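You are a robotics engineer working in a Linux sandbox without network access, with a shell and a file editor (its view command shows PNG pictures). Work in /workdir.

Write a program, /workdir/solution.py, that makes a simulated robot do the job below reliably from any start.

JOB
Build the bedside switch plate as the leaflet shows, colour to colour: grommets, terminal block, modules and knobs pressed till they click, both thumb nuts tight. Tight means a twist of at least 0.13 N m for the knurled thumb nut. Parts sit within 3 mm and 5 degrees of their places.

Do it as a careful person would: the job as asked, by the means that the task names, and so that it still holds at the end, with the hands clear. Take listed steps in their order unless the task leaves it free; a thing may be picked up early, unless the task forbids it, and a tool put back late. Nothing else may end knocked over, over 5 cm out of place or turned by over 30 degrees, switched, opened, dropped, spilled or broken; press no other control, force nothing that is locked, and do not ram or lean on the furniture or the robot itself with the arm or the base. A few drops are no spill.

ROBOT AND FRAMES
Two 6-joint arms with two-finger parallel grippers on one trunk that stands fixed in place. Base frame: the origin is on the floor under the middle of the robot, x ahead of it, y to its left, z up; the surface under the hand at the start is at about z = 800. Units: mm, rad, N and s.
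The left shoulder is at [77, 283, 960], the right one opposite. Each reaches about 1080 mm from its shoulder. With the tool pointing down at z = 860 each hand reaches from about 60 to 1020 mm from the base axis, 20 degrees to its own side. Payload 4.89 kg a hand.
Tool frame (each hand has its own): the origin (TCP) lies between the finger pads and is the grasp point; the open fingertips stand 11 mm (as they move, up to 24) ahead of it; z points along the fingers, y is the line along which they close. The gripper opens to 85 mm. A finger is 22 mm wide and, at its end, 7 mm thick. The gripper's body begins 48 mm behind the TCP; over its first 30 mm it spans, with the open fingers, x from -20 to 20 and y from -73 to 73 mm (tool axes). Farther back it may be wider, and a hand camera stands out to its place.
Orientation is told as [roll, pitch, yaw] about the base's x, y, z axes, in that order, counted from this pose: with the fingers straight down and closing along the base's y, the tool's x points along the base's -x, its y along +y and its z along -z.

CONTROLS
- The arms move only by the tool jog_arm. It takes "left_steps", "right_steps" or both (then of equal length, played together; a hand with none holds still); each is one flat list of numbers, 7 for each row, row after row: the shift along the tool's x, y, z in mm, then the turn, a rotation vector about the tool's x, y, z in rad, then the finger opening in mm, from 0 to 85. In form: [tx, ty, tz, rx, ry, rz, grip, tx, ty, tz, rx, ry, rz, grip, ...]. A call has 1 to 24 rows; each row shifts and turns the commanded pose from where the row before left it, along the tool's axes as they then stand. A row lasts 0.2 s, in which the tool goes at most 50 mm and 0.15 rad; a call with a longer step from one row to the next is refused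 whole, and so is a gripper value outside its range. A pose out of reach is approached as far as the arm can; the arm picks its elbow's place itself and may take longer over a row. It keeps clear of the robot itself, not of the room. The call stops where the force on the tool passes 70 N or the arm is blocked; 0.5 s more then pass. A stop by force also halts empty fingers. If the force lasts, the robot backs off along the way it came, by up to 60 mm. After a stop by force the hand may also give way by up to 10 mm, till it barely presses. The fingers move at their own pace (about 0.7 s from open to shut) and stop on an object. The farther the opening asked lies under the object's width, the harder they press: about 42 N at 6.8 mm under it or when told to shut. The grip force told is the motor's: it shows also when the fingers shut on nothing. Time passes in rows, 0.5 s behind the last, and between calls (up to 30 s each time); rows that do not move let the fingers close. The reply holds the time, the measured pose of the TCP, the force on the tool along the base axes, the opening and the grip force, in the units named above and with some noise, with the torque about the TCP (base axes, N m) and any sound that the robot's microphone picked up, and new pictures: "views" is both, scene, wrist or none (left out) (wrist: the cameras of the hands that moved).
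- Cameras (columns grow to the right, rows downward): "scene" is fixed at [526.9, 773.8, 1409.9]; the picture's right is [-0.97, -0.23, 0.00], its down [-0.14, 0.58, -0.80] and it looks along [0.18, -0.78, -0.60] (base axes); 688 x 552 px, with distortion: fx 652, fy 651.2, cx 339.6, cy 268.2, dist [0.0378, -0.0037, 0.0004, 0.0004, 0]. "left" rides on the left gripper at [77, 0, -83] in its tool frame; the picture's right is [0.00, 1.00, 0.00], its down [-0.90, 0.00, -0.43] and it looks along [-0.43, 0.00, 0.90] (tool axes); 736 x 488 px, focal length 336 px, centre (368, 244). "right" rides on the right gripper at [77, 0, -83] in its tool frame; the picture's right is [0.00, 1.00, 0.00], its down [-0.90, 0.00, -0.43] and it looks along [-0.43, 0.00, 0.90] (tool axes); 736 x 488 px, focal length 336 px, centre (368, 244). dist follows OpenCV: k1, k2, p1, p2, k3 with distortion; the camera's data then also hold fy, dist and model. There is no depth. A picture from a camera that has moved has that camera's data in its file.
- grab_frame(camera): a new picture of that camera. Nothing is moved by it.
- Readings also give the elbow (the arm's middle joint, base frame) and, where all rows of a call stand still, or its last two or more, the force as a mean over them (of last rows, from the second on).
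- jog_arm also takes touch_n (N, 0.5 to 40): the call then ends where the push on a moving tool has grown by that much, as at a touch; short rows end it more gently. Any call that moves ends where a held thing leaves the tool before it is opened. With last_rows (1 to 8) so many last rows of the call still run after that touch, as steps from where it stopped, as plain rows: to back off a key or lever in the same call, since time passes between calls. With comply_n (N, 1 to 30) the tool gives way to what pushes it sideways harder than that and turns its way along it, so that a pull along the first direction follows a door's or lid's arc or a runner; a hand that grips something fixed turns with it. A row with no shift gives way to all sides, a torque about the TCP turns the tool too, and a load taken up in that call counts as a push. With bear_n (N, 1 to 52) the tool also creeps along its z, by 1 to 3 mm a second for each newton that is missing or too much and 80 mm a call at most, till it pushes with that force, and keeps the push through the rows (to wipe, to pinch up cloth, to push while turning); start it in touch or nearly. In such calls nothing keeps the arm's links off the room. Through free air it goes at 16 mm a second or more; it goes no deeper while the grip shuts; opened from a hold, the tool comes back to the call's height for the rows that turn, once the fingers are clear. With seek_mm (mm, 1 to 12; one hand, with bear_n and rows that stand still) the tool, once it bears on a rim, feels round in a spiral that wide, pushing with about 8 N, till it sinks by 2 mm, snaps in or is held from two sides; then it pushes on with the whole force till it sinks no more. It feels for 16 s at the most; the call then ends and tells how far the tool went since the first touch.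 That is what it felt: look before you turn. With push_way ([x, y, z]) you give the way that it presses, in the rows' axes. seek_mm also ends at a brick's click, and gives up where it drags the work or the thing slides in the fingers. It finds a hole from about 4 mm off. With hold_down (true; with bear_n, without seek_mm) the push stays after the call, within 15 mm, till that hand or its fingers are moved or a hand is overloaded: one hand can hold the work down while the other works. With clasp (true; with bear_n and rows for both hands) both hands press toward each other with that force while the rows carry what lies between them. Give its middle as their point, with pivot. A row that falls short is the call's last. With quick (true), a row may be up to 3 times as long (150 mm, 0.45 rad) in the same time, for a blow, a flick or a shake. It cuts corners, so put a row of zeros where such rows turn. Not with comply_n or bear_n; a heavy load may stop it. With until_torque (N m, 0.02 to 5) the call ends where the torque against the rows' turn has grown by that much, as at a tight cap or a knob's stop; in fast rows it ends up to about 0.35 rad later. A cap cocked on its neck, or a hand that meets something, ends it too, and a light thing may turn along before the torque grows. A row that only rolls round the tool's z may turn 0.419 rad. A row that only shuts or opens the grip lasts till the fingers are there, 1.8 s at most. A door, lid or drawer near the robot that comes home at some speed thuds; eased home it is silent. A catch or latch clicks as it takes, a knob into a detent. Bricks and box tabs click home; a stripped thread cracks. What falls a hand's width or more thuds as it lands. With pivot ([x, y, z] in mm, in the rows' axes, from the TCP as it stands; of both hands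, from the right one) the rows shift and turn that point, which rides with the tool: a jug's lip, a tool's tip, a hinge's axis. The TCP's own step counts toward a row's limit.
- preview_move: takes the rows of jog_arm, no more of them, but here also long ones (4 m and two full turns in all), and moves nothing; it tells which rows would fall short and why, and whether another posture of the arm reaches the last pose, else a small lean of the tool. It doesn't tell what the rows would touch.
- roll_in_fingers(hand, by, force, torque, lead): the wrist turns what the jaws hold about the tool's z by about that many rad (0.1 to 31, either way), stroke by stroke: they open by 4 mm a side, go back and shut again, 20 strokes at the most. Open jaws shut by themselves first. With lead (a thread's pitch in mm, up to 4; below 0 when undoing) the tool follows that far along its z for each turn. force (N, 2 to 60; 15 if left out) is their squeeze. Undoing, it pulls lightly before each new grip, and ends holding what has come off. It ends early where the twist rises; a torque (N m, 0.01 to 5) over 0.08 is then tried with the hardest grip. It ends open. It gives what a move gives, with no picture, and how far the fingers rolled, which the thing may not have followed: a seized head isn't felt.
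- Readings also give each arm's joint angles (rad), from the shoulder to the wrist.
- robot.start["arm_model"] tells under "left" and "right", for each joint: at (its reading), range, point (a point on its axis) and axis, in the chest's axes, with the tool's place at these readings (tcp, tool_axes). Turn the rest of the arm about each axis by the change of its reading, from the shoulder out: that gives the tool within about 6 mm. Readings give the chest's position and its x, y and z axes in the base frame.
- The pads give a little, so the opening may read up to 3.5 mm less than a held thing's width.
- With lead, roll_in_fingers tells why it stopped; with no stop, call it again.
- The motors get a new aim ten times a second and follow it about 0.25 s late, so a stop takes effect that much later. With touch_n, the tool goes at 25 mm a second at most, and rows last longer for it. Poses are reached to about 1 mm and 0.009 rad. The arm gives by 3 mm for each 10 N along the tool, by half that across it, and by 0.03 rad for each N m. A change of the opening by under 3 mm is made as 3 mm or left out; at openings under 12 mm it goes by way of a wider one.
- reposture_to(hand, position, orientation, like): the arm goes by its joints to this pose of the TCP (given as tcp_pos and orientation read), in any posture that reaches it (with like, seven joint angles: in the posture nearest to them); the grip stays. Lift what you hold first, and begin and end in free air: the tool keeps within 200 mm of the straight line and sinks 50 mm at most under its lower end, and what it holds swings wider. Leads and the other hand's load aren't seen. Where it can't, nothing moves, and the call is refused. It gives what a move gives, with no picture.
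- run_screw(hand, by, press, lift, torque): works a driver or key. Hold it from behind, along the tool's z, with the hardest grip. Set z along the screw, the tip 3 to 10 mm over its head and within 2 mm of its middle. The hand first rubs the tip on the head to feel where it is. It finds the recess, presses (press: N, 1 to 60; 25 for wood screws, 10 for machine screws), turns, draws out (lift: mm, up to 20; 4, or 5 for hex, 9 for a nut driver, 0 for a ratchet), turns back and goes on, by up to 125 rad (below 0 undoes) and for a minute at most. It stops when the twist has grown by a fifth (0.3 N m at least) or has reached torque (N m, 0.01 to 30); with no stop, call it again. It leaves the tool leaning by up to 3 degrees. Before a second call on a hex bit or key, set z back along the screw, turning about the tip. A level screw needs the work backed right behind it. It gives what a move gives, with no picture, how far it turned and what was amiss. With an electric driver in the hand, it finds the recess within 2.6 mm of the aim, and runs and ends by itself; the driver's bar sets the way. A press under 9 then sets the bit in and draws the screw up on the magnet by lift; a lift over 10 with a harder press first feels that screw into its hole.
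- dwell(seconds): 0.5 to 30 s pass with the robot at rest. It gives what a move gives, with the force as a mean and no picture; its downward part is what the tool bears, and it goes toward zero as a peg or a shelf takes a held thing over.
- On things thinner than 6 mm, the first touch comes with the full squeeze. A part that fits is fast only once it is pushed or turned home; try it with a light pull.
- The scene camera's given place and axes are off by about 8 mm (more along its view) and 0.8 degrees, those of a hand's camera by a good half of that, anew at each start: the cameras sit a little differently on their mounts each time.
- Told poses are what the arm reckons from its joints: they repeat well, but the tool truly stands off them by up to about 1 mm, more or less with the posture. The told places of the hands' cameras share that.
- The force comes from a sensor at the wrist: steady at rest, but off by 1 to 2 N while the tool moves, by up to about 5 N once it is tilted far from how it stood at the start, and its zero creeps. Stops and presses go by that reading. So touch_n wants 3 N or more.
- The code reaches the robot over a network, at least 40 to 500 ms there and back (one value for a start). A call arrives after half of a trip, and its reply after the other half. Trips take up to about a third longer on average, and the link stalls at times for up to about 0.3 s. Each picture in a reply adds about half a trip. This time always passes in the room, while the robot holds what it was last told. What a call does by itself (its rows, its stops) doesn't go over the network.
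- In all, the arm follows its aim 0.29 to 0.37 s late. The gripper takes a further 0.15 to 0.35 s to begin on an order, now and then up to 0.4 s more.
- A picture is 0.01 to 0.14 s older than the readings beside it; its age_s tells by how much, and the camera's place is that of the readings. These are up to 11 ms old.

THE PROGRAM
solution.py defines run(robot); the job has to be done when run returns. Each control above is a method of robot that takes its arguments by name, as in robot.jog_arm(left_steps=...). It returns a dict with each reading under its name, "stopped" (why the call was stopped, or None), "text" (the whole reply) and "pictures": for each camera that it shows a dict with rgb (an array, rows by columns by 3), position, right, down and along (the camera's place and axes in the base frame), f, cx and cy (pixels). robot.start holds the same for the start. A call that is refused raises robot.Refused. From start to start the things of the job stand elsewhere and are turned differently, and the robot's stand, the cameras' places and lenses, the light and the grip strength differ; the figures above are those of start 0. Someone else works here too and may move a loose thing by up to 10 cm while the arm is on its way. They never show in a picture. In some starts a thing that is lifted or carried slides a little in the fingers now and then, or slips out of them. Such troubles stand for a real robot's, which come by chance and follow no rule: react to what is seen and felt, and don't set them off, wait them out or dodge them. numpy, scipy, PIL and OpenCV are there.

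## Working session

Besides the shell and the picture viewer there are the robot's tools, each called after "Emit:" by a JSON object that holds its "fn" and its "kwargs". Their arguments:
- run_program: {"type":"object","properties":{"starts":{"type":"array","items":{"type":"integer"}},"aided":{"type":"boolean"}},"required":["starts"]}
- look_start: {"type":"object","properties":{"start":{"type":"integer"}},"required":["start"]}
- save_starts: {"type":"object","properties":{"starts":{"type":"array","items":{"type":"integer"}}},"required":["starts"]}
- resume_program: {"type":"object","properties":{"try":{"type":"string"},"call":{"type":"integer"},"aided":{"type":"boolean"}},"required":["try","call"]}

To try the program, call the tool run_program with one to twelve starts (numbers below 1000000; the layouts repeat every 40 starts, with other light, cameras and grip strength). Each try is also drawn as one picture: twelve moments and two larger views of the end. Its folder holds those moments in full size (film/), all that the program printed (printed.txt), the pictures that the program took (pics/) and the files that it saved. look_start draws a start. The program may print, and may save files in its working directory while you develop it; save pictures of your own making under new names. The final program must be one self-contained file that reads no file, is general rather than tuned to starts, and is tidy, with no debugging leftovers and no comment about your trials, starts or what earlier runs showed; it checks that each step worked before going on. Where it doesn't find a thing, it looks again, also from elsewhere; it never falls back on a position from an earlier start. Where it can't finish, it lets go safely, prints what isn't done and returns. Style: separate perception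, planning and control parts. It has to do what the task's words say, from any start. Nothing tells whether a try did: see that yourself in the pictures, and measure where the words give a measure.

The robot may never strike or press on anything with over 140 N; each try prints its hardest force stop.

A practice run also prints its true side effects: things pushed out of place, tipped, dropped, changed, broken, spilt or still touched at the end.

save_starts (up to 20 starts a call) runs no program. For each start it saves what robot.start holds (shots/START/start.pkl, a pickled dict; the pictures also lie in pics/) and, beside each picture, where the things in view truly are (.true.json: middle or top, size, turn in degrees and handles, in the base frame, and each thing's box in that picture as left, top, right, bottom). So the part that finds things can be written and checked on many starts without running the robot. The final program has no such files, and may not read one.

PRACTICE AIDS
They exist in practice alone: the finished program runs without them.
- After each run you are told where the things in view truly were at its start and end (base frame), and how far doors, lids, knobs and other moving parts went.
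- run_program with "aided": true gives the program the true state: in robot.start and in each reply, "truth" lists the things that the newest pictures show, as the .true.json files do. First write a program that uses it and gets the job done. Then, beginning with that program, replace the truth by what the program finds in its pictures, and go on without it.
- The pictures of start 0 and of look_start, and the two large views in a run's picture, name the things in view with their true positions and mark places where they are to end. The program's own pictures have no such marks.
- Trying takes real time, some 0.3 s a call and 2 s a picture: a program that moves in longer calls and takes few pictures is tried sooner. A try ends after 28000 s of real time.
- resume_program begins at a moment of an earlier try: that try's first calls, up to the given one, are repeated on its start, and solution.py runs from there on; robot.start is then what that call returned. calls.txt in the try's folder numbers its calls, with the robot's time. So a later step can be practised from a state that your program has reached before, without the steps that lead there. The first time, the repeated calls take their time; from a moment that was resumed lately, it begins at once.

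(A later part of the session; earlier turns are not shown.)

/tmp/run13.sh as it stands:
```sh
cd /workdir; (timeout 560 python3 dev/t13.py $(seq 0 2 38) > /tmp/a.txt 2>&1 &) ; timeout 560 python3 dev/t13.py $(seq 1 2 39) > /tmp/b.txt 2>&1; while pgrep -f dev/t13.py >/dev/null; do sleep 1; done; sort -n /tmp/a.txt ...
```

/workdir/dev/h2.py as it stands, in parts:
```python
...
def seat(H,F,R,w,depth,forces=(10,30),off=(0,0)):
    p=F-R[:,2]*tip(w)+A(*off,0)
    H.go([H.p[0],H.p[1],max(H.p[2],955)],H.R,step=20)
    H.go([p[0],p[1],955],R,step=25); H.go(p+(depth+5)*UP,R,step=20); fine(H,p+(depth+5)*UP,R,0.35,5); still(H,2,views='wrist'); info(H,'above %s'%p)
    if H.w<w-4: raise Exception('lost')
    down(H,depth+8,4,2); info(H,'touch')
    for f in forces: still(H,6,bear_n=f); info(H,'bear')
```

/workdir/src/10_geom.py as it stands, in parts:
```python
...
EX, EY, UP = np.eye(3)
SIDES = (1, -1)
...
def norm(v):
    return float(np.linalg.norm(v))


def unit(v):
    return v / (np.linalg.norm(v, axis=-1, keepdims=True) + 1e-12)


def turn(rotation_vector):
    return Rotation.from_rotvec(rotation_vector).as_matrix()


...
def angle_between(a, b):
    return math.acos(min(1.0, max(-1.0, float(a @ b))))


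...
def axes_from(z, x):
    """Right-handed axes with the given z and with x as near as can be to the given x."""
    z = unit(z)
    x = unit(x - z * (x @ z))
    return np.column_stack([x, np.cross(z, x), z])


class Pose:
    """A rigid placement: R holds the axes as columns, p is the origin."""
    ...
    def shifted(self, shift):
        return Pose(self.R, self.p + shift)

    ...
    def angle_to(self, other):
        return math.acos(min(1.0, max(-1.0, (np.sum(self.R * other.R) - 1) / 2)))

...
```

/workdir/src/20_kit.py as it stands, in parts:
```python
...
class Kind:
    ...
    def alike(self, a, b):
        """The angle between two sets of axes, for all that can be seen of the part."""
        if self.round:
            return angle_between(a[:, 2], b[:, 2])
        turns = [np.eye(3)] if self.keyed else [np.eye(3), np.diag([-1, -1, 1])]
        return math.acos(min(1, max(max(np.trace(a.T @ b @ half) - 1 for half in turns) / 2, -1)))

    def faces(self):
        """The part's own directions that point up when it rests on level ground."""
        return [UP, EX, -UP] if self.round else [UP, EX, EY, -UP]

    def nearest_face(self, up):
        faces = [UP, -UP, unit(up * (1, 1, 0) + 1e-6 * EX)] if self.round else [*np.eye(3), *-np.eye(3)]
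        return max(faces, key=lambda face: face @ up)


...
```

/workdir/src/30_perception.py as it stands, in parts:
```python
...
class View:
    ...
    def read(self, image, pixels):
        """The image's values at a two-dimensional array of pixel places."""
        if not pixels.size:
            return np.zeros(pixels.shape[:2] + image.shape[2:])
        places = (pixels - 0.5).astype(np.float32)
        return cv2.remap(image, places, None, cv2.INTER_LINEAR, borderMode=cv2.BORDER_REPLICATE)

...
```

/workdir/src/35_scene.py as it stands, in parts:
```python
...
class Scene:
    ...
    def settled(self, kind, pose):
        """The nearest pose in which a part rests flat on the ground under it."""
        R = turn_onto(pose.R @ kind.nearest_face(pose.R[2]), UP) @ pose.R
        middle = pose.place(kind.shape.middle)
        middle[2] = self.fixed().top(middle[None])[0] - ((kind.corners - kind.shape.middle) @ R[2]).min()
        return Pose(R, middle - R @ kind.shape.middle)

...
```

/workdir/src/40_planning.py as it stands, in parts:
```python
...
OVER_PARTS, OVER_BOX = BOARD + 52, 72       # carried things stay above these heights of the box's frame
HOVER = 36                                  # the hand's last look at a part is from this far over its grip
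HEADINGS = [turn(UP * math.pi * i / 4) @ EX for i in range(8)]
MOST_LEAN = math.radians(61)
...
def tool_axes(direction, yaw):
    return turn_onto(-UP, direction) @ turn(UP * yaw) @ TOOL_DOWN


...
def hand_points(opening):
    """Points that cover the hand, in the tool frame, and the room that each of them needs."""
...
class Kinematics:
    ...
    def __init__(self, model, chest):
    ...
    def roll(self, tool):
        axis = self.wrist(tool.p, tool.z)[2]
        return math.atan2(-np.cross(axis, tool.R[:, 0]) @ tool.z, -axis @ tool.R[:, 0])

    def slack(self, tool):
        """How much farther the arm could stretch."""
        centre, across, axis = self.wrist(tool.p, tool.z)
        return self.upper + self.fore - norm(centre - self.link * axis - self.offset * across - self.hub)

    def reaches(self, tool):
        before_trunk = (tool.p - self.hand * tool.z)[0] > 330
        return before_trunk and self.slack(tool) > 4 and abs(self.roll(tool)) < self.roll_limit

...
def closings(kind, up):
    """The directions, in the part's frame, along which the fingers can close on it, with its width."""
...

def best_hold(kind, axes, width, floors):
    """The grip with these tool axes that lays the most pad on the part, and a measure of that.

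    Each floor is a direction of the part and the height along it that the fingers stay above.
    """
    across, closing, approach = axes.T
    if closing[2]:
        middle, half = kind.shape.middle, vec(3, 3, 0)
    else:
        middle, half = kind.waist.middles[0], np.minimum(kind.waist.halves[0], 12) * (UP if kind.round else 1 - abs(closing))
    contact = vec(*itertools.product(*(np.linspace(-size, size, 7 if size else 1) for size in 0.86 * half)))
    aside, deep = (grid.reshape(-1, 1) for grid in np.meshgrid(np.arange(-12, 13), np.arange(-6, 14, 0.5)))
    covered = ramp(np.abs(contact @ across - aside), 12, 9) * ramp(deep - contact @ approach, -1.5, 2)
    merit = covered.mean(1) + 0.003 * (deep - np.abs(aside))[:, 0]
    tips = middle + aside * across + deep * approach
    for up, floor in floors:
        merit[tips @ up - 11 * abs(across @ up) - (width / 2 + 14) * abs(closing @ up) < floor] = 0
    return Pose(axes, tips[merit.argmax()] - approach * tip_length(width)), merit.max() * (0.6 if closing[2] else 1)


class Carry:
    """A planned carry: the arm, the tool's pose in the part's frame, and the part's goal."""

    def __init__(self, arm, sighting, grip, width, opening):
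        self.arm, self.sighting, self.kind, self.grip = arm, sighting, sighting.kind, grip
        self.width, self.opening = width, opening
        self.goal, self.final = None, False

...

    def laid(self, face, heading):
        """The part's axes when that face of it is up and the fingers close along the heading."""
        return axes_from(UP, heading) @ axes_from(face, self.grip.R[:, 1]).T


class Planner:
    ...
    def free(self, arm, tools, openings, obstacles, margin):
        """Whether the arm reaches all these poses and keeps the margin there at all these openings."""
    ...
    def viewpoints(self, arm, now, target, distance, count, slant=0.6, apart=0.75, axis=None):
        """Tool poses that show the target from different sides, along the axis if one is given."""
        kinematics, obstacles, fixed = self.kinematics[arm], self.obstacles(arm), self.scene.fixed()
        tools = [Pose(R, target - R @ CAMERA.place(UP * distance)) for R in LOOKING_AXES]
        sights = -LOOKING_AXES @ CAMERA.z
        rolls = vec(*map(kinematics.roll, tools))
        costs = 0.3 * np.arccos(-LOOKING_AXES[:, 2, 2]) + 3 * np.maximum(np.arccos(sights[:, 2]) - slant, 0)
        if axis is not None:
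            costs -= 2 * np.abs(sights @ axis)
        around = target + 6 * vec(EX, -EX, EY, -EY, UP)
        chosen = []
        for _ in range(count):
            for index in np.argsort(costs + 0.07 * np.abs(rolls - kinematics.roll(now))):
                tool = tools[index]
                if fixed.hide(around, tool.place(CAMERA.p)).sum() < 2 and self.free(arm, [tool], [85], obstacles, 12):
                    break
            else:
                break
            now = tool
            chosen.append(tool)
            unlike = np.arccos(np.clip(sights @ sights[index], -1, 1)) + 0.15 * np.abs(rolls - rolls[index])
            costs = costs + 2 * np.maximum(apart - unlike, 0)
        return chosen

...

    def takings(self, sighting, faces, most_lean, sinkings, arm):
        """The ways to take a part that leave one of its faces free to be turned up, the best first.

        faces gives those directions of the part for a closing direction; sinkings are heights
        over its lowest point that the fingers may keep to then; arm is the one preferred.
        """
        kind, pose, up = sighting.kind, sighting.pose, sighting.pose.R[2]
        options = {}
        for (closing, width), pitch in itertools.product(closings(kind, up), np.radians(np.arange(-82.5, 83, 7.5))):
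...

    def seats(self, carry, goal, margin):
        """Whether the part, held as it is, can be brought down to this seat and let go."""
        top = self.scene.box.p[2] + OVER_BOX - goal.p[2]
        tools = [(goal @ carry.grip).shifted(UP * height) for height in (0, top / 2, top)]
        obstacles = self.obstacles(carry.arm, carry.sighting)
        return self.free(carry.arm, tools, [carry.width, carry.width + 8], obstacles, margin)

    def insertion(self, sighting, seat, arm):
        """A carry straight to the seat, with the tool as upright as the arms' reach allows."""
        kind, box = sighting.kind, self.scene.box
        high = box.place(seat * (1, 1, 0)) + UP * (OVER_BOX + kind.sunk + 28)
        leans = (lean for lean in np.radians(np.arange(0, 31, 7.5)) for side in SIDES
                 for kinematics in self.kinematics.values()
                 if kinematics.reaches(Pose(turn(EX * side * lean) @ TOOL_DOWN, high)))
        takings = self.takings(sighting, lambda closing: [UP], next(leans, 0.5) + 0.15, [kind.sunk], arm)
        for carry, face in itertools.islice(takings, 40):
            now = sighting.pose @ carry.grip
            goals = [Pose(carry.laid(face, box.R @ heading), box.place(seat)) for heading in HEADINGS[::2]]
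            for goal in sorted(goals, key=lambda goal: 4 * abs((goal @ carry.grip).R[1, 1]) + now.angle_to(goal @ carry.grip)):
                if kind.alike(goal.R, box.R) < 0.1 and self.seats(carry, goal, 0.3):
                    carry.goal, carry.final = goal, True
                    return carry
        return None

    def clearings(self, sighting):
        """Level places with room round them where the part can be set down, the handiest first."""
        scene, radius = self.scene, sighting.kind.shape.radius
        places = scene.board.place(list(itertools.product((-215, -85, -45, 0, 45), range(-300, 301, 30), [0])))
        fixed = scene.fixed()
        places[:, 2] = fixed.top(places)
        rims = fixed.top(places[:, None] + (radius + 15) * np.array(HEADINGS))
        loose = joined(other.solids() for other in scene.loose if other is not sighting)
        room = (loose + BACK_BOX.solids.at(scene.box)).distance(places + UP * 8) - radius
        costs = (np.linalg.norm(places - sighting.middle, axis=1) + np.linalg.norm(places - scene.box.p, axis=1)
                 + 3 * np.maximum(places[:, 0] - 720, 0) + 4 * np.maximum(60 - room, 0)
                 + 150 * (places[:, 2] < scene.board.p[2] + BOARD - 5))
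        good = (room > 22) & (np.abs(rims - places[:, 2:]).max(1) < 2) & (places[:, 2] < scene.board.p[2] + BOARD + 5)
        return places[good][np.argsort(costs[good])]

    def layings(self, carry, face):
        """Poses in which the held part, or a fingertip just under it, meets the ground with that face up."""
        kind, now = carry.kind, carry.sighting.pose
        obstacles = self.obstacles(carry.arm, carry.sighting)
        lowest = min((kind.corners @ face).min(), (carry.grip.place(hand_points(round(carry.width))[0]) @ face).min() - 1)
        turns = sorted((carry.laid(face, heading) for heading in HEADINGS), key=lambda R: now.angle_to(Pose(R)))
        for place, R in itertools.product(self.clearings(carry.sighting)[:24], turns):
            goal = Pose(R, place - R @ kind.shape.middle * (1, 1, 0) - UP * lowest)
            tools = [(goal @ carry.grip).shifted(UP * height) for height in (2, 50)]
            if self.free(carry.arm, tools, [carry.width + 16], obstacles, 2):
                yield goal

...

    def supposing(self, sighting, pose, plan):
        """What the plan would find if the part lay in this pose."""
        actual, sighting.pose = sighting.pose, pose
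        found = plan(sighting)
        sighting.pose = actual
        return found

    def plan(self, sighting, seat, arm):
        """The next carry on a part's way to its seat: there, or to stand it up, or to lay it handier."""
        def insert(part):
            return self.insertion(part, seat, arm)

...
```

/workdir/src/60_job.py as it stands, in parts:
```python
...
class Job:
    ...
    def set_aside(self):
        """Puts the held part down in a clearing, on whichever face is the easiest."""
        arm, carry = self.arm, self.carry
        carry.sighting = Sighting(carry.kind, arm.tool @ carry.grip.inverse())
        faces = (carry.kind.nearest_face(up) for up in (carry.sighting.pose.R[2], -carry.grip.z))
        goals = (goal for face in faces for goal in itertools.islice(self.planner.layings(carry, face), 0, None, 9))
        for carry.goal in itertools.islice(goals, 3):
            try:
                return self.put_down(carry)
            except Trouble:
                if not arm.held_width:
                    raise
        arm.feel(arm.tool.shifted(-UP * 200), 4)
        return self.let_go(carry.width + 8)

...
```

```bash
cd /workdir; tail -5 /tmp/b.txt | cut -c1-200; python3 - <<'E'
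p='src/40_planning.py'; s=open(p).read()
a=s.index("    def takings("); b=s.index("    def seats(")
s=s[:a]+'''    def takings(self, sighting, faces, most_lean, sinkings, arm, suits=bool):
        """The ways to take a part that leave one of its faces free to be turned up, the best first.

        faces gives those directions of the part for a closing direction; sinkings are heights over
        its lowest point that the fingers may then keep to; arm is the one preferred.
        """
        kind, pose, up = sighting.kind, sighting.pose, sighting.pose.R[2]
        options = {}
        for closing, width, face, axes in grip_axes(kind, up, faces, most_lean):
            lean, last_lean = angle_between(axes[:, 2], -up), angle_between(axes[:, 2], -face)
            for sunk, higher in itertools.product(sinkings, (0, 3, 7, 14)):
                floors = [(up, (kind.corners @ up).min() + 2 + higher), (face, (kind.corners @ face).min() + sunk)]
                middle_grip, hold = best_hold(kind, axes, width, floors)
                for along, name in itertools.product((0, 45, -45) if kind.long else [0], self.kinematics):
                    grip, kinematics = middle_grip.shifted(EY * along), self.kinematics[name]
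                    tool = pose @ grip
                    if hold > 0.18 and kinematics.reaches(tool):
                        cost = (lean ** 2 + 1.5 * last_lean ** 2 + 0.5 * (lean + last_lean) + 0.008 * abs(along)
                                - 2 * min(hold, 0.65) - 0.1 * hold + 2 * (hold < 0.3) + 0.3 * (sunk < 0)
                                + 0.15 * (name != arm) + 0.02 * abs(kinematics.roll(tool))
                                + 0.002 * max(0, 60 - kinematics.slack(tool)))
                        options[cost] = Carry(name, sighting, grip, face, width, width + 16)
                        options[cost + 0.6] = Carry(name, sighting, grip, face, width, width + 7)
        obstacles, given = {name: self.obstacles(name, sighting) for name in self.kinematics}, set()
        for carry in map(options.get, sorted(options)):
            way = (carry.arm, *carry.face, *carry.grip.R.flat)
            if way not in given and suits(carry):
                tools = [(pose @ carry.grip).shifted(carry.away * height) for height in (0, 12, HOVER)]
                margin = 0.1 * (carry.opening - carry.width) - 0.2
                if self.free(carry.arm, tools, [carry.opening, carry.width], obstacles[carry.arm], margin):
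                    given.add(way)
                    yield carry

'''+s[b:]
s=s.replace('''def best_hold(''','''def grip_axes(kind, up, faces, most_lean):
    """Tool axes in the part's frame that lean little enough both now and with one of the faces up."""
    for (closing, width), pitch in itertools.product(closings(kind, up), np.radians(np.arange(-82.5, 83, 7.5))):
        approach = turn(closing * pitch) @ unit(closing * (closing @ up) - up)
        for face in faces(closing):
            if angle_between(approach, -up) < MOST_LEAN and angle_between(approach, -face) < most_lean and abs(face @ closing) < 0.1:
                yield closing, width, face, np.column_stack([np.cross(closing, approach), closing, approach])


def best_hold(''')
s=s.replace('''    def __init__(self, arm, sighting, grip, width, opening):
        self.arm, self.sighting, self.kind, self.grip = arm, sighting, sighting.kind, grip
''','''    def __init__(self, arm, sighting, grip, face, width, opening):
        self.arm, self.sighting, self.kind, self.grip = arm, sighting, sighting.kind, grip
        self.face = face                        # the part's direction that is to end up
''')
s=s.replace('''    def laid(self, face, heading):
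        """The part's axes when that face of it is up and the fingers close along the heading."""
        return axes_from(UP, heading) @ axes_from(face, self.grip.R[:, 1]).T''','''    def laid(self, heading):
        """The part's axes when that face of it is up and the fingers close along the heading."""
        return axes_from(UP, heading) @ axes_from(self.face, self.grip.R[:, 1]).T''')
a=s.index("    def seats("); b=s.index("    def clearings(")
s=s[:a]+'''    def seats(self, carry, goal, margin):
        """Whether the part, held as it is, can be brought down to this seat and let go."""
        top = self.scene.box.p[2] + OVER_BOX - goal.p[2]
        tools = [(goal @ carry.grip).shifted(UP * height) for height in (top, top / 2, 0)]
        return self.kinematics[carry.arm].reaches(tools[0]) and self.free(
            carry.arm, tools, [carry.width + 8, carry.width], self.obstacles(carry.arm, carry.sighting), margin)

    def insertion(self, sighting, seat, arm, most_lean):
        """A carry straight to the seat."""
        kind, box = sighting.kind, self.scene.box

        def finds_seat(carry):
            now = sighting.pose @ carry.grip
            goals = [Pose(carry.laid(box.R @ heading), box.place(seat)) for heading in HEADINGS[::2]]
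            goals.sort(key=lambda goal: 4 * abs((goal @ carry.grip).R[1, 1]) + now.angle_to(goal @ carry.grip))
            goals = (goal for goal in goals if kind.alike(goal.R, box.R) < 0.1 and self.seats(carry, goal, 0.3))
            carry.goal, carry.final = next(goals, None), True
            return carry.goal

        return next(self.takings(sighting, lambda closing: [UP], most_lean, [kind.sunk], arm, finds_seat), None)

    def needed_lean(self, kind, seat):
        """The least lean of the tool with which an arm reaches over the seat."""
        over = self.scene.box.place(seat * (1, 1, 0)) + UP * (OVER_BOX + kind.sunk + 6)
        for lean, side in itertools.product(np.radians(np.arange(0, 31, 7.5)), SIDES):
            R = turn(EX * side * lean) @ tool_axes(-UP, math.pi / 2)
            if any(kinematics.slack(Pose(R, over - 23 * R[:, 2])) > 4 for kinematics in self.kinematics.values()):
                break
        return lean

'''+s[b:]
a=s.index("    def layings("); b=s.index("    def supposing(")
s=s[:a]+'''    def layings(self, carry):
        """Poses, in one clearing after another, in which the held part or a fingertip meets the ground."""
        kind, now = carry.kind, carry.sighting.pose
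        obstacles = self.obstacles(carry.arm, carry.sighting)
        fingers = carry.grip.place(hand_points(round(carry.width))[0])
        lowest = min((kind.corners @ carry.face).min(), (fingers @ carry.face).min() - 1)
        turns = sorted(map(carry.laid, HEADINGS), key=lambda R: now.angle_to(Pose(R)))
        for place in self.clearings(carry.sighting):
            goals = (Pose(R, place - R @ kind.shape.middle * (1, 1, 0) - UP * lowest) for R in turns)
            yield (goal for goal in goals if self.free(
                carry.arm, [(goal @ carry.grip).shifted(UP * height) for height in (2, 50)], [carry.width + 16], obstacles, 2))

    def staging(self, sighting, faces, arm, then):
        """A carry to a clearing with one of these faces up, from where `then` finds a way on."""
        trials = ((carry, goal) for carry in itertools.islice(self.takings(sighting, faces, MOST_LEAN, (2, -2), arm), 10)
                  for goals in self.layings(carry) for goal in itertools.islice(goals, 4))
        for carry, goal in itertools.islice(trials, 20):
            if self.supposing(sighting, self.scene.settled(sighting.kind, goal), then):
                carry.goal = goal
                return carry
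        return None

'''+s[b:]
s=s.replace('''        return places[good][np.argsort(costs[good])]
''','''        chosen = []
        for place in places[good][np.argsort(costs[good])]:
            if len(chosen) < 8 and all(norm(place - other) > 70 for other in chosen):
                chosen.append(place)
        return chosen
''')
a=s.index("        def insert(part):")
s=s[:a]+'''        most_lean = self.needed_lean(sighting.kind, seat) + 0.15

        def insert(part):
            return self.insertion(part, seat, arm, most_lean)

        def stand_up(part):
            return self.staging(part, lambda closing: [UP], arm, insert)

        def sides(closing):
            return [] if closing[2] else [np.cross(closing, UP) * side for side in SIDES]

        carry = insert(sighting) or stand_up(sighting) or self.insertion(sighting, seat, arm, 0.55)
        resting = sighting.kind.nearest_face(sighting.pose.R[2])
        if not carry and resting[2] < 0.5:
            carry = self.staging(sighting, sides, arm, stand_up)
        return carry or self.staging(sighting, lambda closing: [resting], arm, bool)
'''
open(p,'w').write(s)
p='src/60_job.py'; s=open(p).read()
a=s.index("        faces = (carry.kind.nearest_face"); b=s.index("            try:\n                return self.put_down")
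s=s[:a]+'''        carry.face = carry.kind.nearest_face(carry.sighting.pose.R[2])
        for carry.goal in (goal for goals in self.planner.layings(carry) for goal in itertools.islice(goals, 1)):
'''+s[b:]
open(p,'w').write(s)
E
bash /tmp/run13.sh | cut -c1-230
```

```text
5 [750. -10.] 4s max 1.3 grog:L grog:L terb:L grif:L rocs:R53/38 R redd:R45/45 R blud:R R45/45 R chac:R R45/45 R facf:L thun:R thun:R redk:R bluk:R 
7 [800. -10.] 3s max 0.4 grog:L grog:L terb:L grif:L rocs:R R45/45 R redd:R53/38 L blud:R R53/38 R chac:R53/38 R facf:L thun:R thun:R redk:R bluk:R 
9 [850. 140.] 7s max 0.7 grog:L grog:L terb:L grif:L rocs:R15/15 L30/60 L redd:Sl(-50,0) L45/45t L blud:R30/60 L chac:Sl(-49,49) L30/60t L facf:L thun:L thun:L53/38 L45/45 L redk:L8/8 bluk:L 
11 [750. -10.] 4s max 1.0 grog:L grog:L terb:L grif:L rocs:R R38/53 R redd:R53/38 R blud:R45/45 R chac:R L53/38 L facf:L thun:L thun:R redk:R bluk:R 
13 [850.  40.] 21s max 12.7 grog:L grog:L8/8 terb:L grif:L rocs:R R53/38 L8/8 redd:R15/15 R45/45 L8/8 blud:R8/8 R53/38 R8/8 chac:L23/23 L53/38 L8/8 facf:L thun:L thun:R redk:R45/45 R60/30 L bluk:R8/8 
0 [750.  90.] 5s max 1.2 rocs:R30/60 R redd:L L53/38 L blud:L53/38 L chac:L L38/53 L facf:L thun:L L30/60 L thun:L redk:L bluk:R 
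1 [850.  40.] 5s max 1.1 grog:L8/8 rocs:R53/38 L8/8 redd:L8/8 L30/60 L blud:R30/60 R8/8 chac:R38/53 R8/8 facf:L thun:L L53/38 L thun:R redk:R R30/60 L bluk:R8/8 
2 [700.  40.] 3s max 0.7 rocs:L53/38 R redd:R R30/60 R blud:R53/38 R chac:R45/45 R facf:L thun:R thun:R redk:R bluk:R 
3 [750. -10.] 4s max 1.0 grog:L8/8 rocs:R45/45 R redd:L L30/60 L blud:R53/38 R chac:R53/38 R facf:L thun:R thun:R redk:R bluk:R 
4 [850. -60.] 10s max 1.0 grog:R grog:R R grif:Sr(-0,-60) Sr(-7,-7) Sr(-4,9) Sr(-0,-10) Sr(0,10) Sr(-0,-10) Sr(0,10) rocs:R53/38 R redd:R30/60 R blud:R53/38 R chac:R8/8 R53/38 R facf:L8/8 thun:R8/8 thun:R redk:R bluk:R 
5 [750. -10.] 3s max 1.0 rocs:R53/38 R redd:R45/45 R blud:R R45/45 R chac:R R45/45 R facf:L thun:R thun:R redk:R bluk:R 
6 [800.  90.] 6s max 0.9 rocs:R15/15 R53/38 L redd:L8/8 L53/38 L blud:R R38/53 R8/8 chac:R8/8 R53/38 R facf:L thun:R L thun:R redk:R8/8 bluk:R60/30 R60/30 R 
7 [800. -10.] 3s max 0.5 rocs:R R45/45 R redd:R53/38 L blud:R R53/38 R chac:R53/38 R facf:L thun:R thun:R redk:R bluk:R 
8 [700.  40.] 5s max 1.4 rocs:L53/38 R redd:R R38/53 R blud:Rt R45/45 R chac:R8/8 L53/38 L facf:L thun:L thun:L53/38 R60/30 R redk:R bluk:R 
9 [850. 140.] 6s max 0.9 rocs:R15/15 L30/60 L redd:Sl(-50,0) L45/45t L blud:R30/60 L chac:Sl(-49,49) L30/60t L facf:L thun:L thun:L53/38 L45/45 L redk:L8/8 bluk:L 
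10 [800. 140.] 5s max 0.9 rocs:R8/8 R38/53 L redd:L53/38 L blud:R L45/45 L chac:L45/45t L facf:L thun:L thun:L redk:L8/8 bluk:L 
11 [750. -10.] 4s max 1.4 rocs:R R38/53 R redd:R53/38 R blud:R45/45 R chac:R L53/38 L facf:L thun:L thun:R redk:R bluk:R 
12 [800.  90.] 4s max 1.3 rocs:R45/45 L8/8 redd:L8/8 L53/38 L blud:L53/38 R8/8 chac:L30/60 L facf:L thun:L thun:L redk:L bluk:L 
13 [850.  40.] 6s max 1.1 grog:L8/8 rocs:R R53/38 L8/8 redd:R15/15 R45/45 L8/8 blud:R8/8 R53/38 R8/8 chac:L23/23 L53/38 L8/8 facf:L thun:L thun:R redk:R L bluk:R8/8 
14 [800.  40.] 5s max 0.7 rocs:R R45/45 L redd:R30/60t R blud:R R30/60 R chac:L30/60 L facf:L thun:L thun:L53/38 R30/60 R redk:R bluk:R60/30 R60/30 R 
15 [900.  90.] 13s max 1.0 grog:L15/15 terb:L8/8 rocs:R23/23 R53/38 L redd:R R45/45 L8/8 blud:R8/8 R53/38 L15/15 chac:R38/53 L15/15 facf:Sl(0,80) Sl(-15,37) Sl(0,80) Sl(-57,57) L8/8 thun:L thun:R15/15 redk:L8/8 bluk:R15/15 R L60/3
16 [700. -10.] 6s max 1.7 rocs:L53/38 L redd:R R45/45 R blud:R chac:R8/8t R53/38 R facf:L thun:R thun:R redk:R bluk:R R53/38 R 
17 [700.  40.] 2s max 0.6 rocs:L53/38 L redd:L blud:R30/60 R chac:R30/60t R facf:L thun:R thun:R redk:R bluk:R 
18 [850. -10.] 6s max 1.4 grog:R terb:L8/8 rocs:L53/38 L redd:R23/23 R53/38 R8/8 blud:R R45/45 R chac:R R53/38 R facf:L8/8 thun:R L8/8 thun:R redk:R8/8 bluk:R 
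19 [700. 140.] 3s max 0.5 rocs:L53/38 L redd:L45/45t L blud:L45/45 L chac:L L53/38 L facf:Lt thun:L thun:L redk:L bluk:L 
20 [800.  40.] 3s max 0.6 rocs:R53/38 L redd:L8/8 L45/45 L blud:R38/53 R chac:R45/45 R facf:L thun:R8/8 thun:R redk:R bluk:R 
21 [750.  90.] 8s max 3.0 terb:Lt rocs:R53/38 R redd:R R30/60 R blud:R30/60 R chac:L L53/38 L facf:L thun:R L thun:L redk:R bluk:R 
22 [850.  40.] 5s max 1.1 grog:L8/8 rocs:R30/60 L redd:R R45/45 L blud:R8/8 R30/60 L chac:L23/23 L45/45 L8/8 facf:L thun:L thun:R redk:R L8/8 bluk:L60/30 R38/53 R8/8 
23 [750.  40.] 3s max 0.5 rocs:R R45/45 R redd:R R53/38 R blud:R30/60 R chac:R30/60 R facf:L thun:R thun:R redk:L52/38t R bluk:R 
24 [750.  90.] 6s max 2.2 rocs:Sr(-40,0) R L53/38 L redd:L L53/38 L blud:R R45/45t R chac:R45/45 R facf:L thun:R8/8 thun:R redk:R bluk:R45/45t R 
25 [800. -10.] 5s max 0.9 rocs:R R53/38 R redd:R8/8 L38/53 L blud:R R53/38 R chac:R R45/45 R facf:L thun:L thun:R redk:R bluk:R 
26 [800. 140.] 3s max 0.6 rocs:R L45/45 L redd:L53/38 L blud:L53/38 L chac:L L53/38 L facf:L thun:L thun:L redk:L bluk:L 
27 [800. -10.] 2s max 0.5 rocs:R38/53 R redd:R53/38 R blud:R53/38 R chac:L30/30 L45/45 L facf:L thun:L thun:R redk:R bluk:R 
28 [700.  40.] 4s max 1.6 terb:L8/8 rocs:R R53/38 R redd:L53/38 L blud:R R53/38 R chac:R53/38 R facf:L thun:R thun:R redk:R bluk:R 
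29 [700.  90.] 6s max 0.9 rocs:L45/45t L redd:L L53/38 L blud:R L53/38 L chac:R45/45t L facf:L thun:L thun:L L53/38 L redk:L38/38t L45/45 L bluk:L 
30 [750.  90.] 7s max 2.5 rocs:L8/8 L45/45 L redd:Lt L30/60 L blud:R53/38 R chac:R R53/38 R facf:L thun:R8/8 thun:R redk:R bluk:R 
31 [850. -60.] 6s max 1.5 grog:L8/8 grog:R8/8 terb:R grif:Sr(-15,-37) R23/23 rocs:R45/45 R redd:R38/53 R blud:R R45/45 R chac:R R53/38 R facf:L8/8 thun:R8/8 thun:R redk:R bluk:R15/15t R45/45 R 
32 [800.  90.] 3s max 0.6 rocs:R R53/38 L redd:R45/45 L blud:R30/30t R53/38 L chac:L53/38 L facf:L thun:L thun:L redk:L bluk:R 
33 [750.  90.] 4s max 0.6 rocs:R R45/45 R redd:L L53/38 L blud:R R53/38 R chac:L53/38t L facf:L thun:L thun:L redk:L bluk:R 
34 [800. -10.] 4s max 1.8 rocs:R38/53 R redd:L30/60 L blud:R38/53 R chac:R R53/38 R facf:L thun:L thun:L redk:L bluk:R 
35 [800.  40.] 4s max 1.1 rocs:R30/30 R45/45 L redd:L53/38 R blud:R R53/38 R chac:L8/8 L45/45 L facf:L thun:R8/8 thun:R redk:R bluk:R 
36 [600. 140.] 30s max 25.0 rocs:L L45/45 L redd:L L53/38 L blud:L53/38 L chac:L L30/60 L facf:L thun:Sl(-30,0) R thun:R redk:R bluk:R 
37 [800.  90.] 3s max 1.0 rocs:R53/38t L redd:L blud:R38/53 L chac:L60/30 L facf:L thun:L L30/60 L thun:L redk:R8/8 bluk:R 
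38 [850.  40.] 6s max 1.2 grog:L8/8 rocs:R30/60 L redd:R L blud:R53/38t L chac:R30/30 R53/38 L8/8 facf:L thun:R L thun:R redk:R L bluk:R8/8 
39 [800. 140.] 4s max 0.7 rocs:R8/8 R30/60 L redd:L8/8 L53/38 L blud:R45/45 L8/8 chac:L L45/45 L facf:L thun:L thun:L redk:L bluk:L 
```

```bash
cd /workdir; wc -l src/*.py dev/*.py; cat src/10_geom.py src/20_kit.py
```

```text
   206 src/10_geom.py
   161 src/20_kit.py
   209 src/30_perception.py
   297 src/35_scene.py
   417 src/40_planning.py
   102 src/50_control.py
   416 src/60_job.py
    66 dev/ba.py
    36 dev/base.py
    34 dev/dims.py
    24 dev/e1.py
    32 dev/e2.py
    31 dev/e3.py
    20 dev/e4.py
    33 dev/e5.py
    13 dev/e6.py
    23 dev/e7.py
    31 dev/e8.py
    31 dev/e9.py
    58 dev/h.py
    82 dev/h2.py
    40 dev/kin.py
    21 dev/layouts.py
    13 dev/ld.py
    62 dev/lib.py
    10 dev/log.py
    16 dev/mont.py
    13 dev/ortho.py
    15 dev/t1.py
    16 dev/t10.py
    11 dev/t11.py
     9 dev/t12.py
    20 dev/t13.py
    14 dev/t14.py
    18 dev/t15.py
    24 dev/t2.py
    32 dev/t3.py
    32 dev/t4.py
    27 dev/t5.py
    24 dev/t6.py
    36 dev/t7.py
    11 dev/t8.py
    17 dev/t9.py
  2803 total
"""Builds the bedside switch plate with a two-armed robot.

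Parts of this file: geometry, the kit, perception, planning, control and the job.
Units are mm, rad and N; poses are in the robot's base frame unless said otherwise.
"""
import functools
import itertools
import math

import cv2
import numpy as np
from scipy import fft, ndimage
from scipy.spatial.transform import Rotation


# ======================================================================================
# Geometry
# ======================================================================================

def vec(*values):
    return np.array(values, float)


EX, EY, UP = np.eye(3)
SIDES = (1, -1)
TOOL_DOWN = np.diag([-1.0, 1.0, -1.0])


def norm(v):
    return float(np.linalg.norm(v))


def unit(v):
    return v / (np.linalg.norm(v, axis=-1, keepdims=True) + 1e-12)


def turn(rotation_vector):
    return Rotation.from_rotvec(rotation_vector).as_matrix()


def turn_vector(matrix):
    return Rotation.from_matrix(matrix).as_rotvec()


def angle_between(a, b):
    return math.acos(min(1.0, max(-1.0, float(a @ b))))


def turn_onto(a, b):
    """The least turn that takes the unit vector a to b."""
    return turn(unit(np.cross(a, b)) * angle_between(a, b))


def axes_from(z, x):
    """Right-handed axes with the given z and with x as near as can be to the given x."""
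    z = unit(z)
    x = unit(x - z * (x @ z))
    return np.column_stack([x, np.cross(z, x), z])


class Pose:
    """A rigid placement: R holds the axes as columns, p is the origin."""

    def __init__(self, R=None, p=(0, 0, 0)):
        self.R = np.eye(3) if R is None else R
        self.p = np.array(p, float)

    def __matmul__(self, other):
        return Pose(self.R @ other.R, self.R @ other.p + self.p)

    def inverse(self):
        return Pose(self.R.T, -self.R.T @ self.p)

    def place(self, points):
        return np.asarray(points, float) @ self.R.T + self.p

    def local(self, points):
        return (np.asarray(points, float) - self.p) @ self.R

    def shifted(self, shift):
        return Pose(self.R, self.p + shift)

    def turned(self, rotation_vector, about):
        R = turn(rotation_vector)
        return Pose(R @ self.R, R @ (self.p - about) + about)

    def toward(self, other, share):
        return Pose(turn(turn_vector(other.R @ self.R.T) * share) @ self.R, self.p + (other.p - self.p) * share)

    def angle_to(self, other):
        return math.acos(min(1.0, max(-1.0, (np.sum(self.R * other.R) - 1) / 2)))

    @property
    def z(self):
        return self.R[:, 2]


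class Solids:
    """Boxes and cylinders, stacked so that many points are tested against them at once."""

    def __init__(self, axes=(), middles=(), halves=(), rounds=()):
        self.axes = np.reshape(axes, (-1, 3, 3))
        self.middles = np.reshape(middles, (-1, 3))
        self.halves = np.reshape(halves, (-1, 3))
        self.rounds = np.array(rounds, bool)

    def __add__(self, other):
        return Solids(*map(np.concatenate, zip(self._arrays(), other._arrays())))

    def _arrays(self):
        return self.axes, self.middles, self.halves, self.rounds

    def _local(self, points):
        return (points[None] - self.middles[:, None]) @ self.axes

    def at(self, pose):
        return Solids(pose.R @ self.axes, pose.place(self.middles), self.halves, self.rounds)

    def grown(self, margin):
        return Solids(self.axes, self.middles, self.halves + margin, self.rounds)

    def _chosen(self, keep):
        return Solids(*(array[keep] for array in self._arrays()))

    def near(self, point, radius):
        return self._chosen(self._distances(point[None])[:, 0] < radius)

    def over(self, height):
        """Those that reach higher than this."""
        return self._chosen(self.middles[:, 2] + (np.abs(self.axes[:, 2]) * self.halves).sum(1) > height)

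    def _distances(self, points):
        local = self._local(points)
        over = np.abs(local) - self.halves[:, None]
        radial = np.hypot(local[self.rounds, :, 0], local[self.rounds, :, 1])
        over[self.rounds, :, 0] = radial - self.halves[self.rounds, :1]
        over[self.rounds, :, 1] = -np.inf
        return np.linalg.norm(np.maximum(over, 0), axis=2) + np.minimum(over.max(2), 0)

    def distance(self, points):
        """Each point's distance from the nearest solid; below zero inside one."""
        return self._distances(points).min(0, initial=np.inf)

    def top(self, points):
        """The height of the highest of these upright solids over or under each point."""
        tops = np.zeros(points.shape[:-1])
        for axes, middle, half in zip(self.axes, self.middles, self.halves):
            covers = (np.abs((points - middle) @ axes[:, :2]) < half[:2]).all(-1)
            tops = np.maximum(tops, covers * (middle[2] + half[2]))
        return tops

    def corners(self):
        """For each solid, points whose hull it is."""
        box = vec(*itertools.product(SIDES, repeat=3))
        prism = vec(*((math.cos(a), math.sin(a), z) for a in np.arange(16) * math.pi / 8 for z in SIDES))
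        return [middle + ((prism if is_round else box) * half) @ axes.T
                for axes, middle, half, is_round in zip(*self._arrays())]

    def hide(self, points, eye):
        """Which points have a solid between them and the eye."""
        start = self._local(points)
        ray = unit(self._local(eye[None]) - start) + 1e-9
        low, high = (-self.halves[:, None] - start) / ray, (self.halves[:, None] - start) / ray
        enter, leave = np.minimum(low, high).max(2), np.maximum(low, high).min(2)
        flat_start, flat_ray = start[self.rounds, :, :2], ray[self.rounds, :, :2]
        a, b = (flat_ray ** 2).sum(2), (flat_start * flat_ray).sum(2)
        c = (flat_start ** 2).sum(2) - self.halves[self.rounds, :1] ** 2
        root = np.sqrt(np.maximum(b * b - a * c, 0))
        enter[self.rounds] = np.maximum(enter[self.rounds], (-b - root) / a)
        leave[self.rounds] = np.minimum(leave[self.rounds], (-b + root) / a)
        length = np.linalg.norm(eye - points, axis=1)
        return (np.minimum(leave, length) - np.maximum(enter, 0) > 0.3).any(0)


def span(x, y, z):
    """The box that spans these three ranges."""
    ranges = np.array([x, y, z], float)
    return Solids(np.eye(3), ranges.mean(1), np.abs(np.diff(ranges)) / 2, [False])


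def slab(size_x, size_y, z, x=0, y=0):
    return span((x - size_x / 2, x + size_x / 2), (y - size_y / 2, y + size_y / 2), z)


def drum(diameter, z, x=0, y=0):
    box = slab(diameter, diameter, z, x, y)
    return Solids(box.axes, box.middles, box.halves, [True])


def joined(solids):
    return sum(solids, Solids())


def rectangle(size_x, size_y, z, x=0, y=0):
    """The sides of a level rectangle, as pairs of end points."""
    corners = vec(x, y, z) + vec((1, 1, 0), (-1, 1, 0), (-1, -1, 0), (1, -1, 0)) * (size_x / 2, size_y / 2, 0)
    return list(zip(corners, np.roll(corners, 1, 0)))


def circle(diameter, z, x=0, y=0):
    """A level circle, as short tangents given by their end points."""
    count = max(10, round(1.5 * diameter))
    angles = np.arange(count) * 2 * math.pi / count
    outward = np.column_stack([np.cos(angles), np.sin(angles), 0 * angles])
    points, along = vec(x, y, z) + outward * diameter / 2, np.cross(UP, outward) * 0.1
    return list(zip(points - along, points + along))


# ======================================================================================
# The kit
# ======================================================================================

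class Shape:
    """What a thing looks like: solids with sharp edges, smooth ones, and lines drawn on them."""

    def __init__(self, solids, lines=(), smooth=Solids(), spacing=2.0):
        self.sharp, self.solids, self.spacing = solids, solids + smooth, spacing
        self.low = (self.solids.middles - self.solids.halves).min(0)
        self.high = (self.solids.middles + self.solids.halves).max(0)
        self.middle = (self.low + self.high) / 2
        self.radius = norm(self.high - self.middle)
        lines = list(lines)
        for (x, y, z), (a, b, c), is_round in zip(solids.middles, solids.halves, solids.rounds):
            if is_round:
                lines += circle(2 * a, z - c, x, y) + circle(2 * a, z + c, x, y)
            else:
                bottom, top = rectangle(2 * a, 2 * b, z - c, x, y), rectangle(2 * a, 2 * b, z + c, x, y)
                lines += bottom + top + [(below[0], above[0]) for below, above in zip(bottom, top)]
        self.points, self.tangents = self._sampled(lines)

    def _sampled(self, lines):
        points, tangents = [np.zeros((0, 3))], [np.zeros((0, 3))]
        for a, b in lines:
            count = max(1, int(norm(b - a) / self.spacing))
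            points.append(a + np.outer((np.arange(count) + 0.5) / count, b - a))
            tangents.append(np.tile(unit(b - a), (count, 1)))
        return np.vstack(points), np.vstack(tangents)

    def edges(self, eye):
        """Points and tangents of the edges that the shape does not itself hide from this eye."""
        flanks = []
        for middle, half in zip(self.sharp.middles[self.sharp.rounds], self.sharp.halves[self.sharp.rounds]):
            toward = (eye - middle) * (1, 1, 0)
            if norm(toward) > 1.5 * half[0]:
                for sign in (-1, 1):
                    flank = middle + turn(UP * sign * math.acos(half[0] / norm(toward))) @ unit(toward) * half[0]
                    flanks.append((flank - UP * half[2], flank + UP * half[2]))
        points, tangents = self._sampled(flanks)
        points, tangents = np.vstack([self.points, points]), np.vstack([self.tangents, tangents])
        shown = ~self.solids.hide(points, eye)
        return points[shown], tangents[shown]


class Kind:
    """A kind of part. Its frame has its origin under its middle and lies as the box's when fitted."""

    def __init__(self, name, colour, shape, waist, sunk, entry, rest=0, clicks=False,
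                 body=None, marks=(), hole=None, keyed=False):
        self.name, self.colour, self.shape = name, colour, shape
        self.waist = waist                      # the solid that the fingers take
        self.sunk = sunk                        # the height that the fingers leave free to fit it
        self.entry = entry                      # how far over its seat it meets what takes it
        self.rest = rest                        # how far over its seat it rests till it is made fast
        self.clicks = clicks
        self.body = body or shape.solids        # the solids that have its colour
        self.marks = marks                      # (point, colour) on its top face
        self.hole = hole                        # the height of the end opposite a blind hole
        self.keyed = keyed                      # whether a half turn about z matters
        self.round = bool(waist.rounds[0])
        self.long = shape.radius > 60
        self.corners = np.vstack(shape.solids.corners())

    def alike(self, a, b):
        """The angle between two sets of axes, for all that can be seen of the part."""
        if self.round:
            return angle_between(a[:, 2], b[:, 2])
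        turns = [np.eye(3)] if self.keyed else [np.eye(3), np.diag([-1, -1, 1])]
        return math.acos(min(1, max(max(np.trace(a.T @ b @ half) - 1 for half in turns) / 2, -1)))

    def faces(self):
        """The part's own directions that point up when it rests on level ground."""
        return [UP, EX, -UP] if self.round else [UP, EX, EY, -UP]

    def nearest_face(self, up):
        faces = [UP, -UP, unit(up * (1, 1, 0) + 1e-6 * EX)] if self.round else [*np.eye(3), *-np.eye(3)]
        return max(faces, key=lambda face: face @ up)


# Heights in the back box's frame, whose origin is the middle of its floor; x points to the stripe.
TABLE, BOARD, BASE, RIM, PLATE_TOP, STUD_TOP = -33.0, -21.0, -3.0, 25.0, 49.0, 58.0
STUD_Y = 68
BOX_HEIGHT = 800 - TABLE
SLOTS = {"white": 42, "red": 14, "blue": -14, "black": -42}

STRIPE = slab(16, 200, (BASE, BASE), x=44.1)
STUDS = joined(drum(4.7, (RIM, STUD_TOP), y=STUD_Y * side) for side in SIDES)
STEEL = slab(56, 160, (BASE, RIM))
CLEATS = joined(span((x * a, x * b), (y * c, y * d), (BOARD, BOARD + 9))
                for x in SIDES for y in SIDES for a, b, c, d in ((56, 67, 76, 117), (26, 56, 106, 117)))
BACK_BOX = Shape(
    joined([slab(110, 210, (BOARD, BASE)), slab(51, 155, (BASE, 0)), STUDS]
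           + [span((25 * side, 28 * side), (-80, 80), (BASE, RIM)) for side in SIDES]
           + [span((-28, 28), (77 * side, 80 * side), (BASE, RIM)) for side in SIDES]
           + [span((-9, 9), (61 * side, 77 * side), (RIM - 3, RIM)) for side in SIDES]
           + [drum(20, (0, 3.5), y=40 * side) for side in SIDES]),
    lines=rectangle(16, 200, BASE, x=44.1) + circle(16, 3.5, y=40) + circle(16, 3.5, y=-40), spacing=4.0)
WORK_BOARD = Shape(slab(280, 720, (TABLE, BOARD), x=10), spacing=10.0)
TABLE_TOP = slab(3000, 3000, (TABLE - 50, TABLE))


def windows(size_x, size_y, z):
    holes = circle(6.3, z, y=STUD_Y) + circle(6.3, z, y=-STUD_Y)
    return holes + [side for y in SLOTS.values() for side in rectangle(size_x, size_y, z, y=y)]


def module_kind(name, colour, top=Solids()):
    flange = slab(34, 23.7, (15, 27))
    body = slab(26, 20, (0, 15)) + flange + slab(23, 19.5, (27, 31.7))
    return Kind(name, colour, Shape(body + top), flange, sunk=17.5, entry=15, rest=5, clicks=True, body=body)


def knob_kind(colour):
    side = drum(22, (0, 14.6))
    shape = Shape(side, circle(7, 0), drum(19, (14.6, 16)))
    return Kind(colour + " knob", colour, shape, side, sunk=3.5, entry=11, rest=5, clicks=True, hole=16)


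GROMMET = Kind(
    "grommet", "black",
    Shape(drum(18.9, (4.8, 14.3)), circle(16.7, 16) + circle(5.5, 16) + circle(11, 0) + circle(5.5, 0),
          drum(11, (0, 2.4)) + drum(14, (2.4, 4.8)) + drum(16.7, (14.3, 16))),
    drum(19, (4.8, 14.3)), sunk=6.5, entry=4, rest=4, clicks=True)
BLOCK = Kind(
    "terminal block", "green",
    Shape(slab(14, 30, (0, 14.8)), [line for y in (-9, 0, 9) for line in circle(5, 14.8, y=y)]),
    slab(14, 30, (0, 15)), sunk=5.5, entry=4, rest=4, clicks=True,
    marks=[((0, y, 15), "brass") for y in (-9, 0, 9)])
FRAME = Kind(
    "grid frame", "white",
    Shape(slab(45.8, 150, (0, 8)),
          windows(27, 21.1, 8) + windows(27, 21.1, 0)
          + [line for y in SLOTS.values() for side in SIDES for line in rectangle(5, 22, 8, 20 * side, y)[1::2]],
          spacing=3.0),
    slab(46, 150, (0, 8)), sunk=2, entry=33, keyed=True,
    body=joined([slab(46, 22, (0, 8), y=64 * side) for side in SIDES] + [slab(46, 7, (4, 8), y=y) for y in (-28, 0, 28)]
                + [slab(4, 106, (4, 8), x=15.5 * side) for side in SIDES]),
    marks=[((20 * side, SLOTS[colour] + y, 8), colour) for colour in ("red", "blue") for side in SIDES for y in (-5, 5)])
PLATE = Kind(
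    "faceplate", "brass",
    Shape(slab(56, 160, (0, 23.6)), windows(24.5, 21, 23.6) + rectangle(50, 154, 0), spacing=3.0),
    slab(56, 160, (0, 23)), sunk=7, entry=21)
NUT = Kind(
    "thumb nut", "brass",
    Shape(drum(18.9, (0, 11.4)), circle(5.5, 0), drum(13, (11.4, 12.9)) + drum(6, (12.9, 14))),
    drum(19, (0, 11.4)), sunk=3.5, entry=9, rest=5, hole=14)
SHAFT = drum(6, (31.7, 44))
MODULES = [module_kind("rocker switch", "white"), module_kind("red dimmer", "red", SHAFT),
           module_kind("blue dimmer", "blue", SHAFT), module_kind("charger", "black")]
KNOBS = [knob_kind("red"), knob_kind("blue")]

# The leaflet's steps, in order: what goes where in the box's frame.
LEAFLET = ([(GROMMET, vec(0, 40 * side, 0)) for side in SIDES]
           + [(BLOCK, vec(0, 0, 0)), (FRAME, vec(0, 0, RIM))]
           + [(kind, vec(0, SLOTS[kind.colour], 18)) for kind in MODULES]
           + [(PLATE, vec(0, 0, RIM))]
           + [(NUT, vec(0, STUD_Y * side, PLATE_TOP)) for side in SIDES]
           + [(kind, vec(0, SLOTS[kind.colour], 51)) for kind in KNOBS])
```

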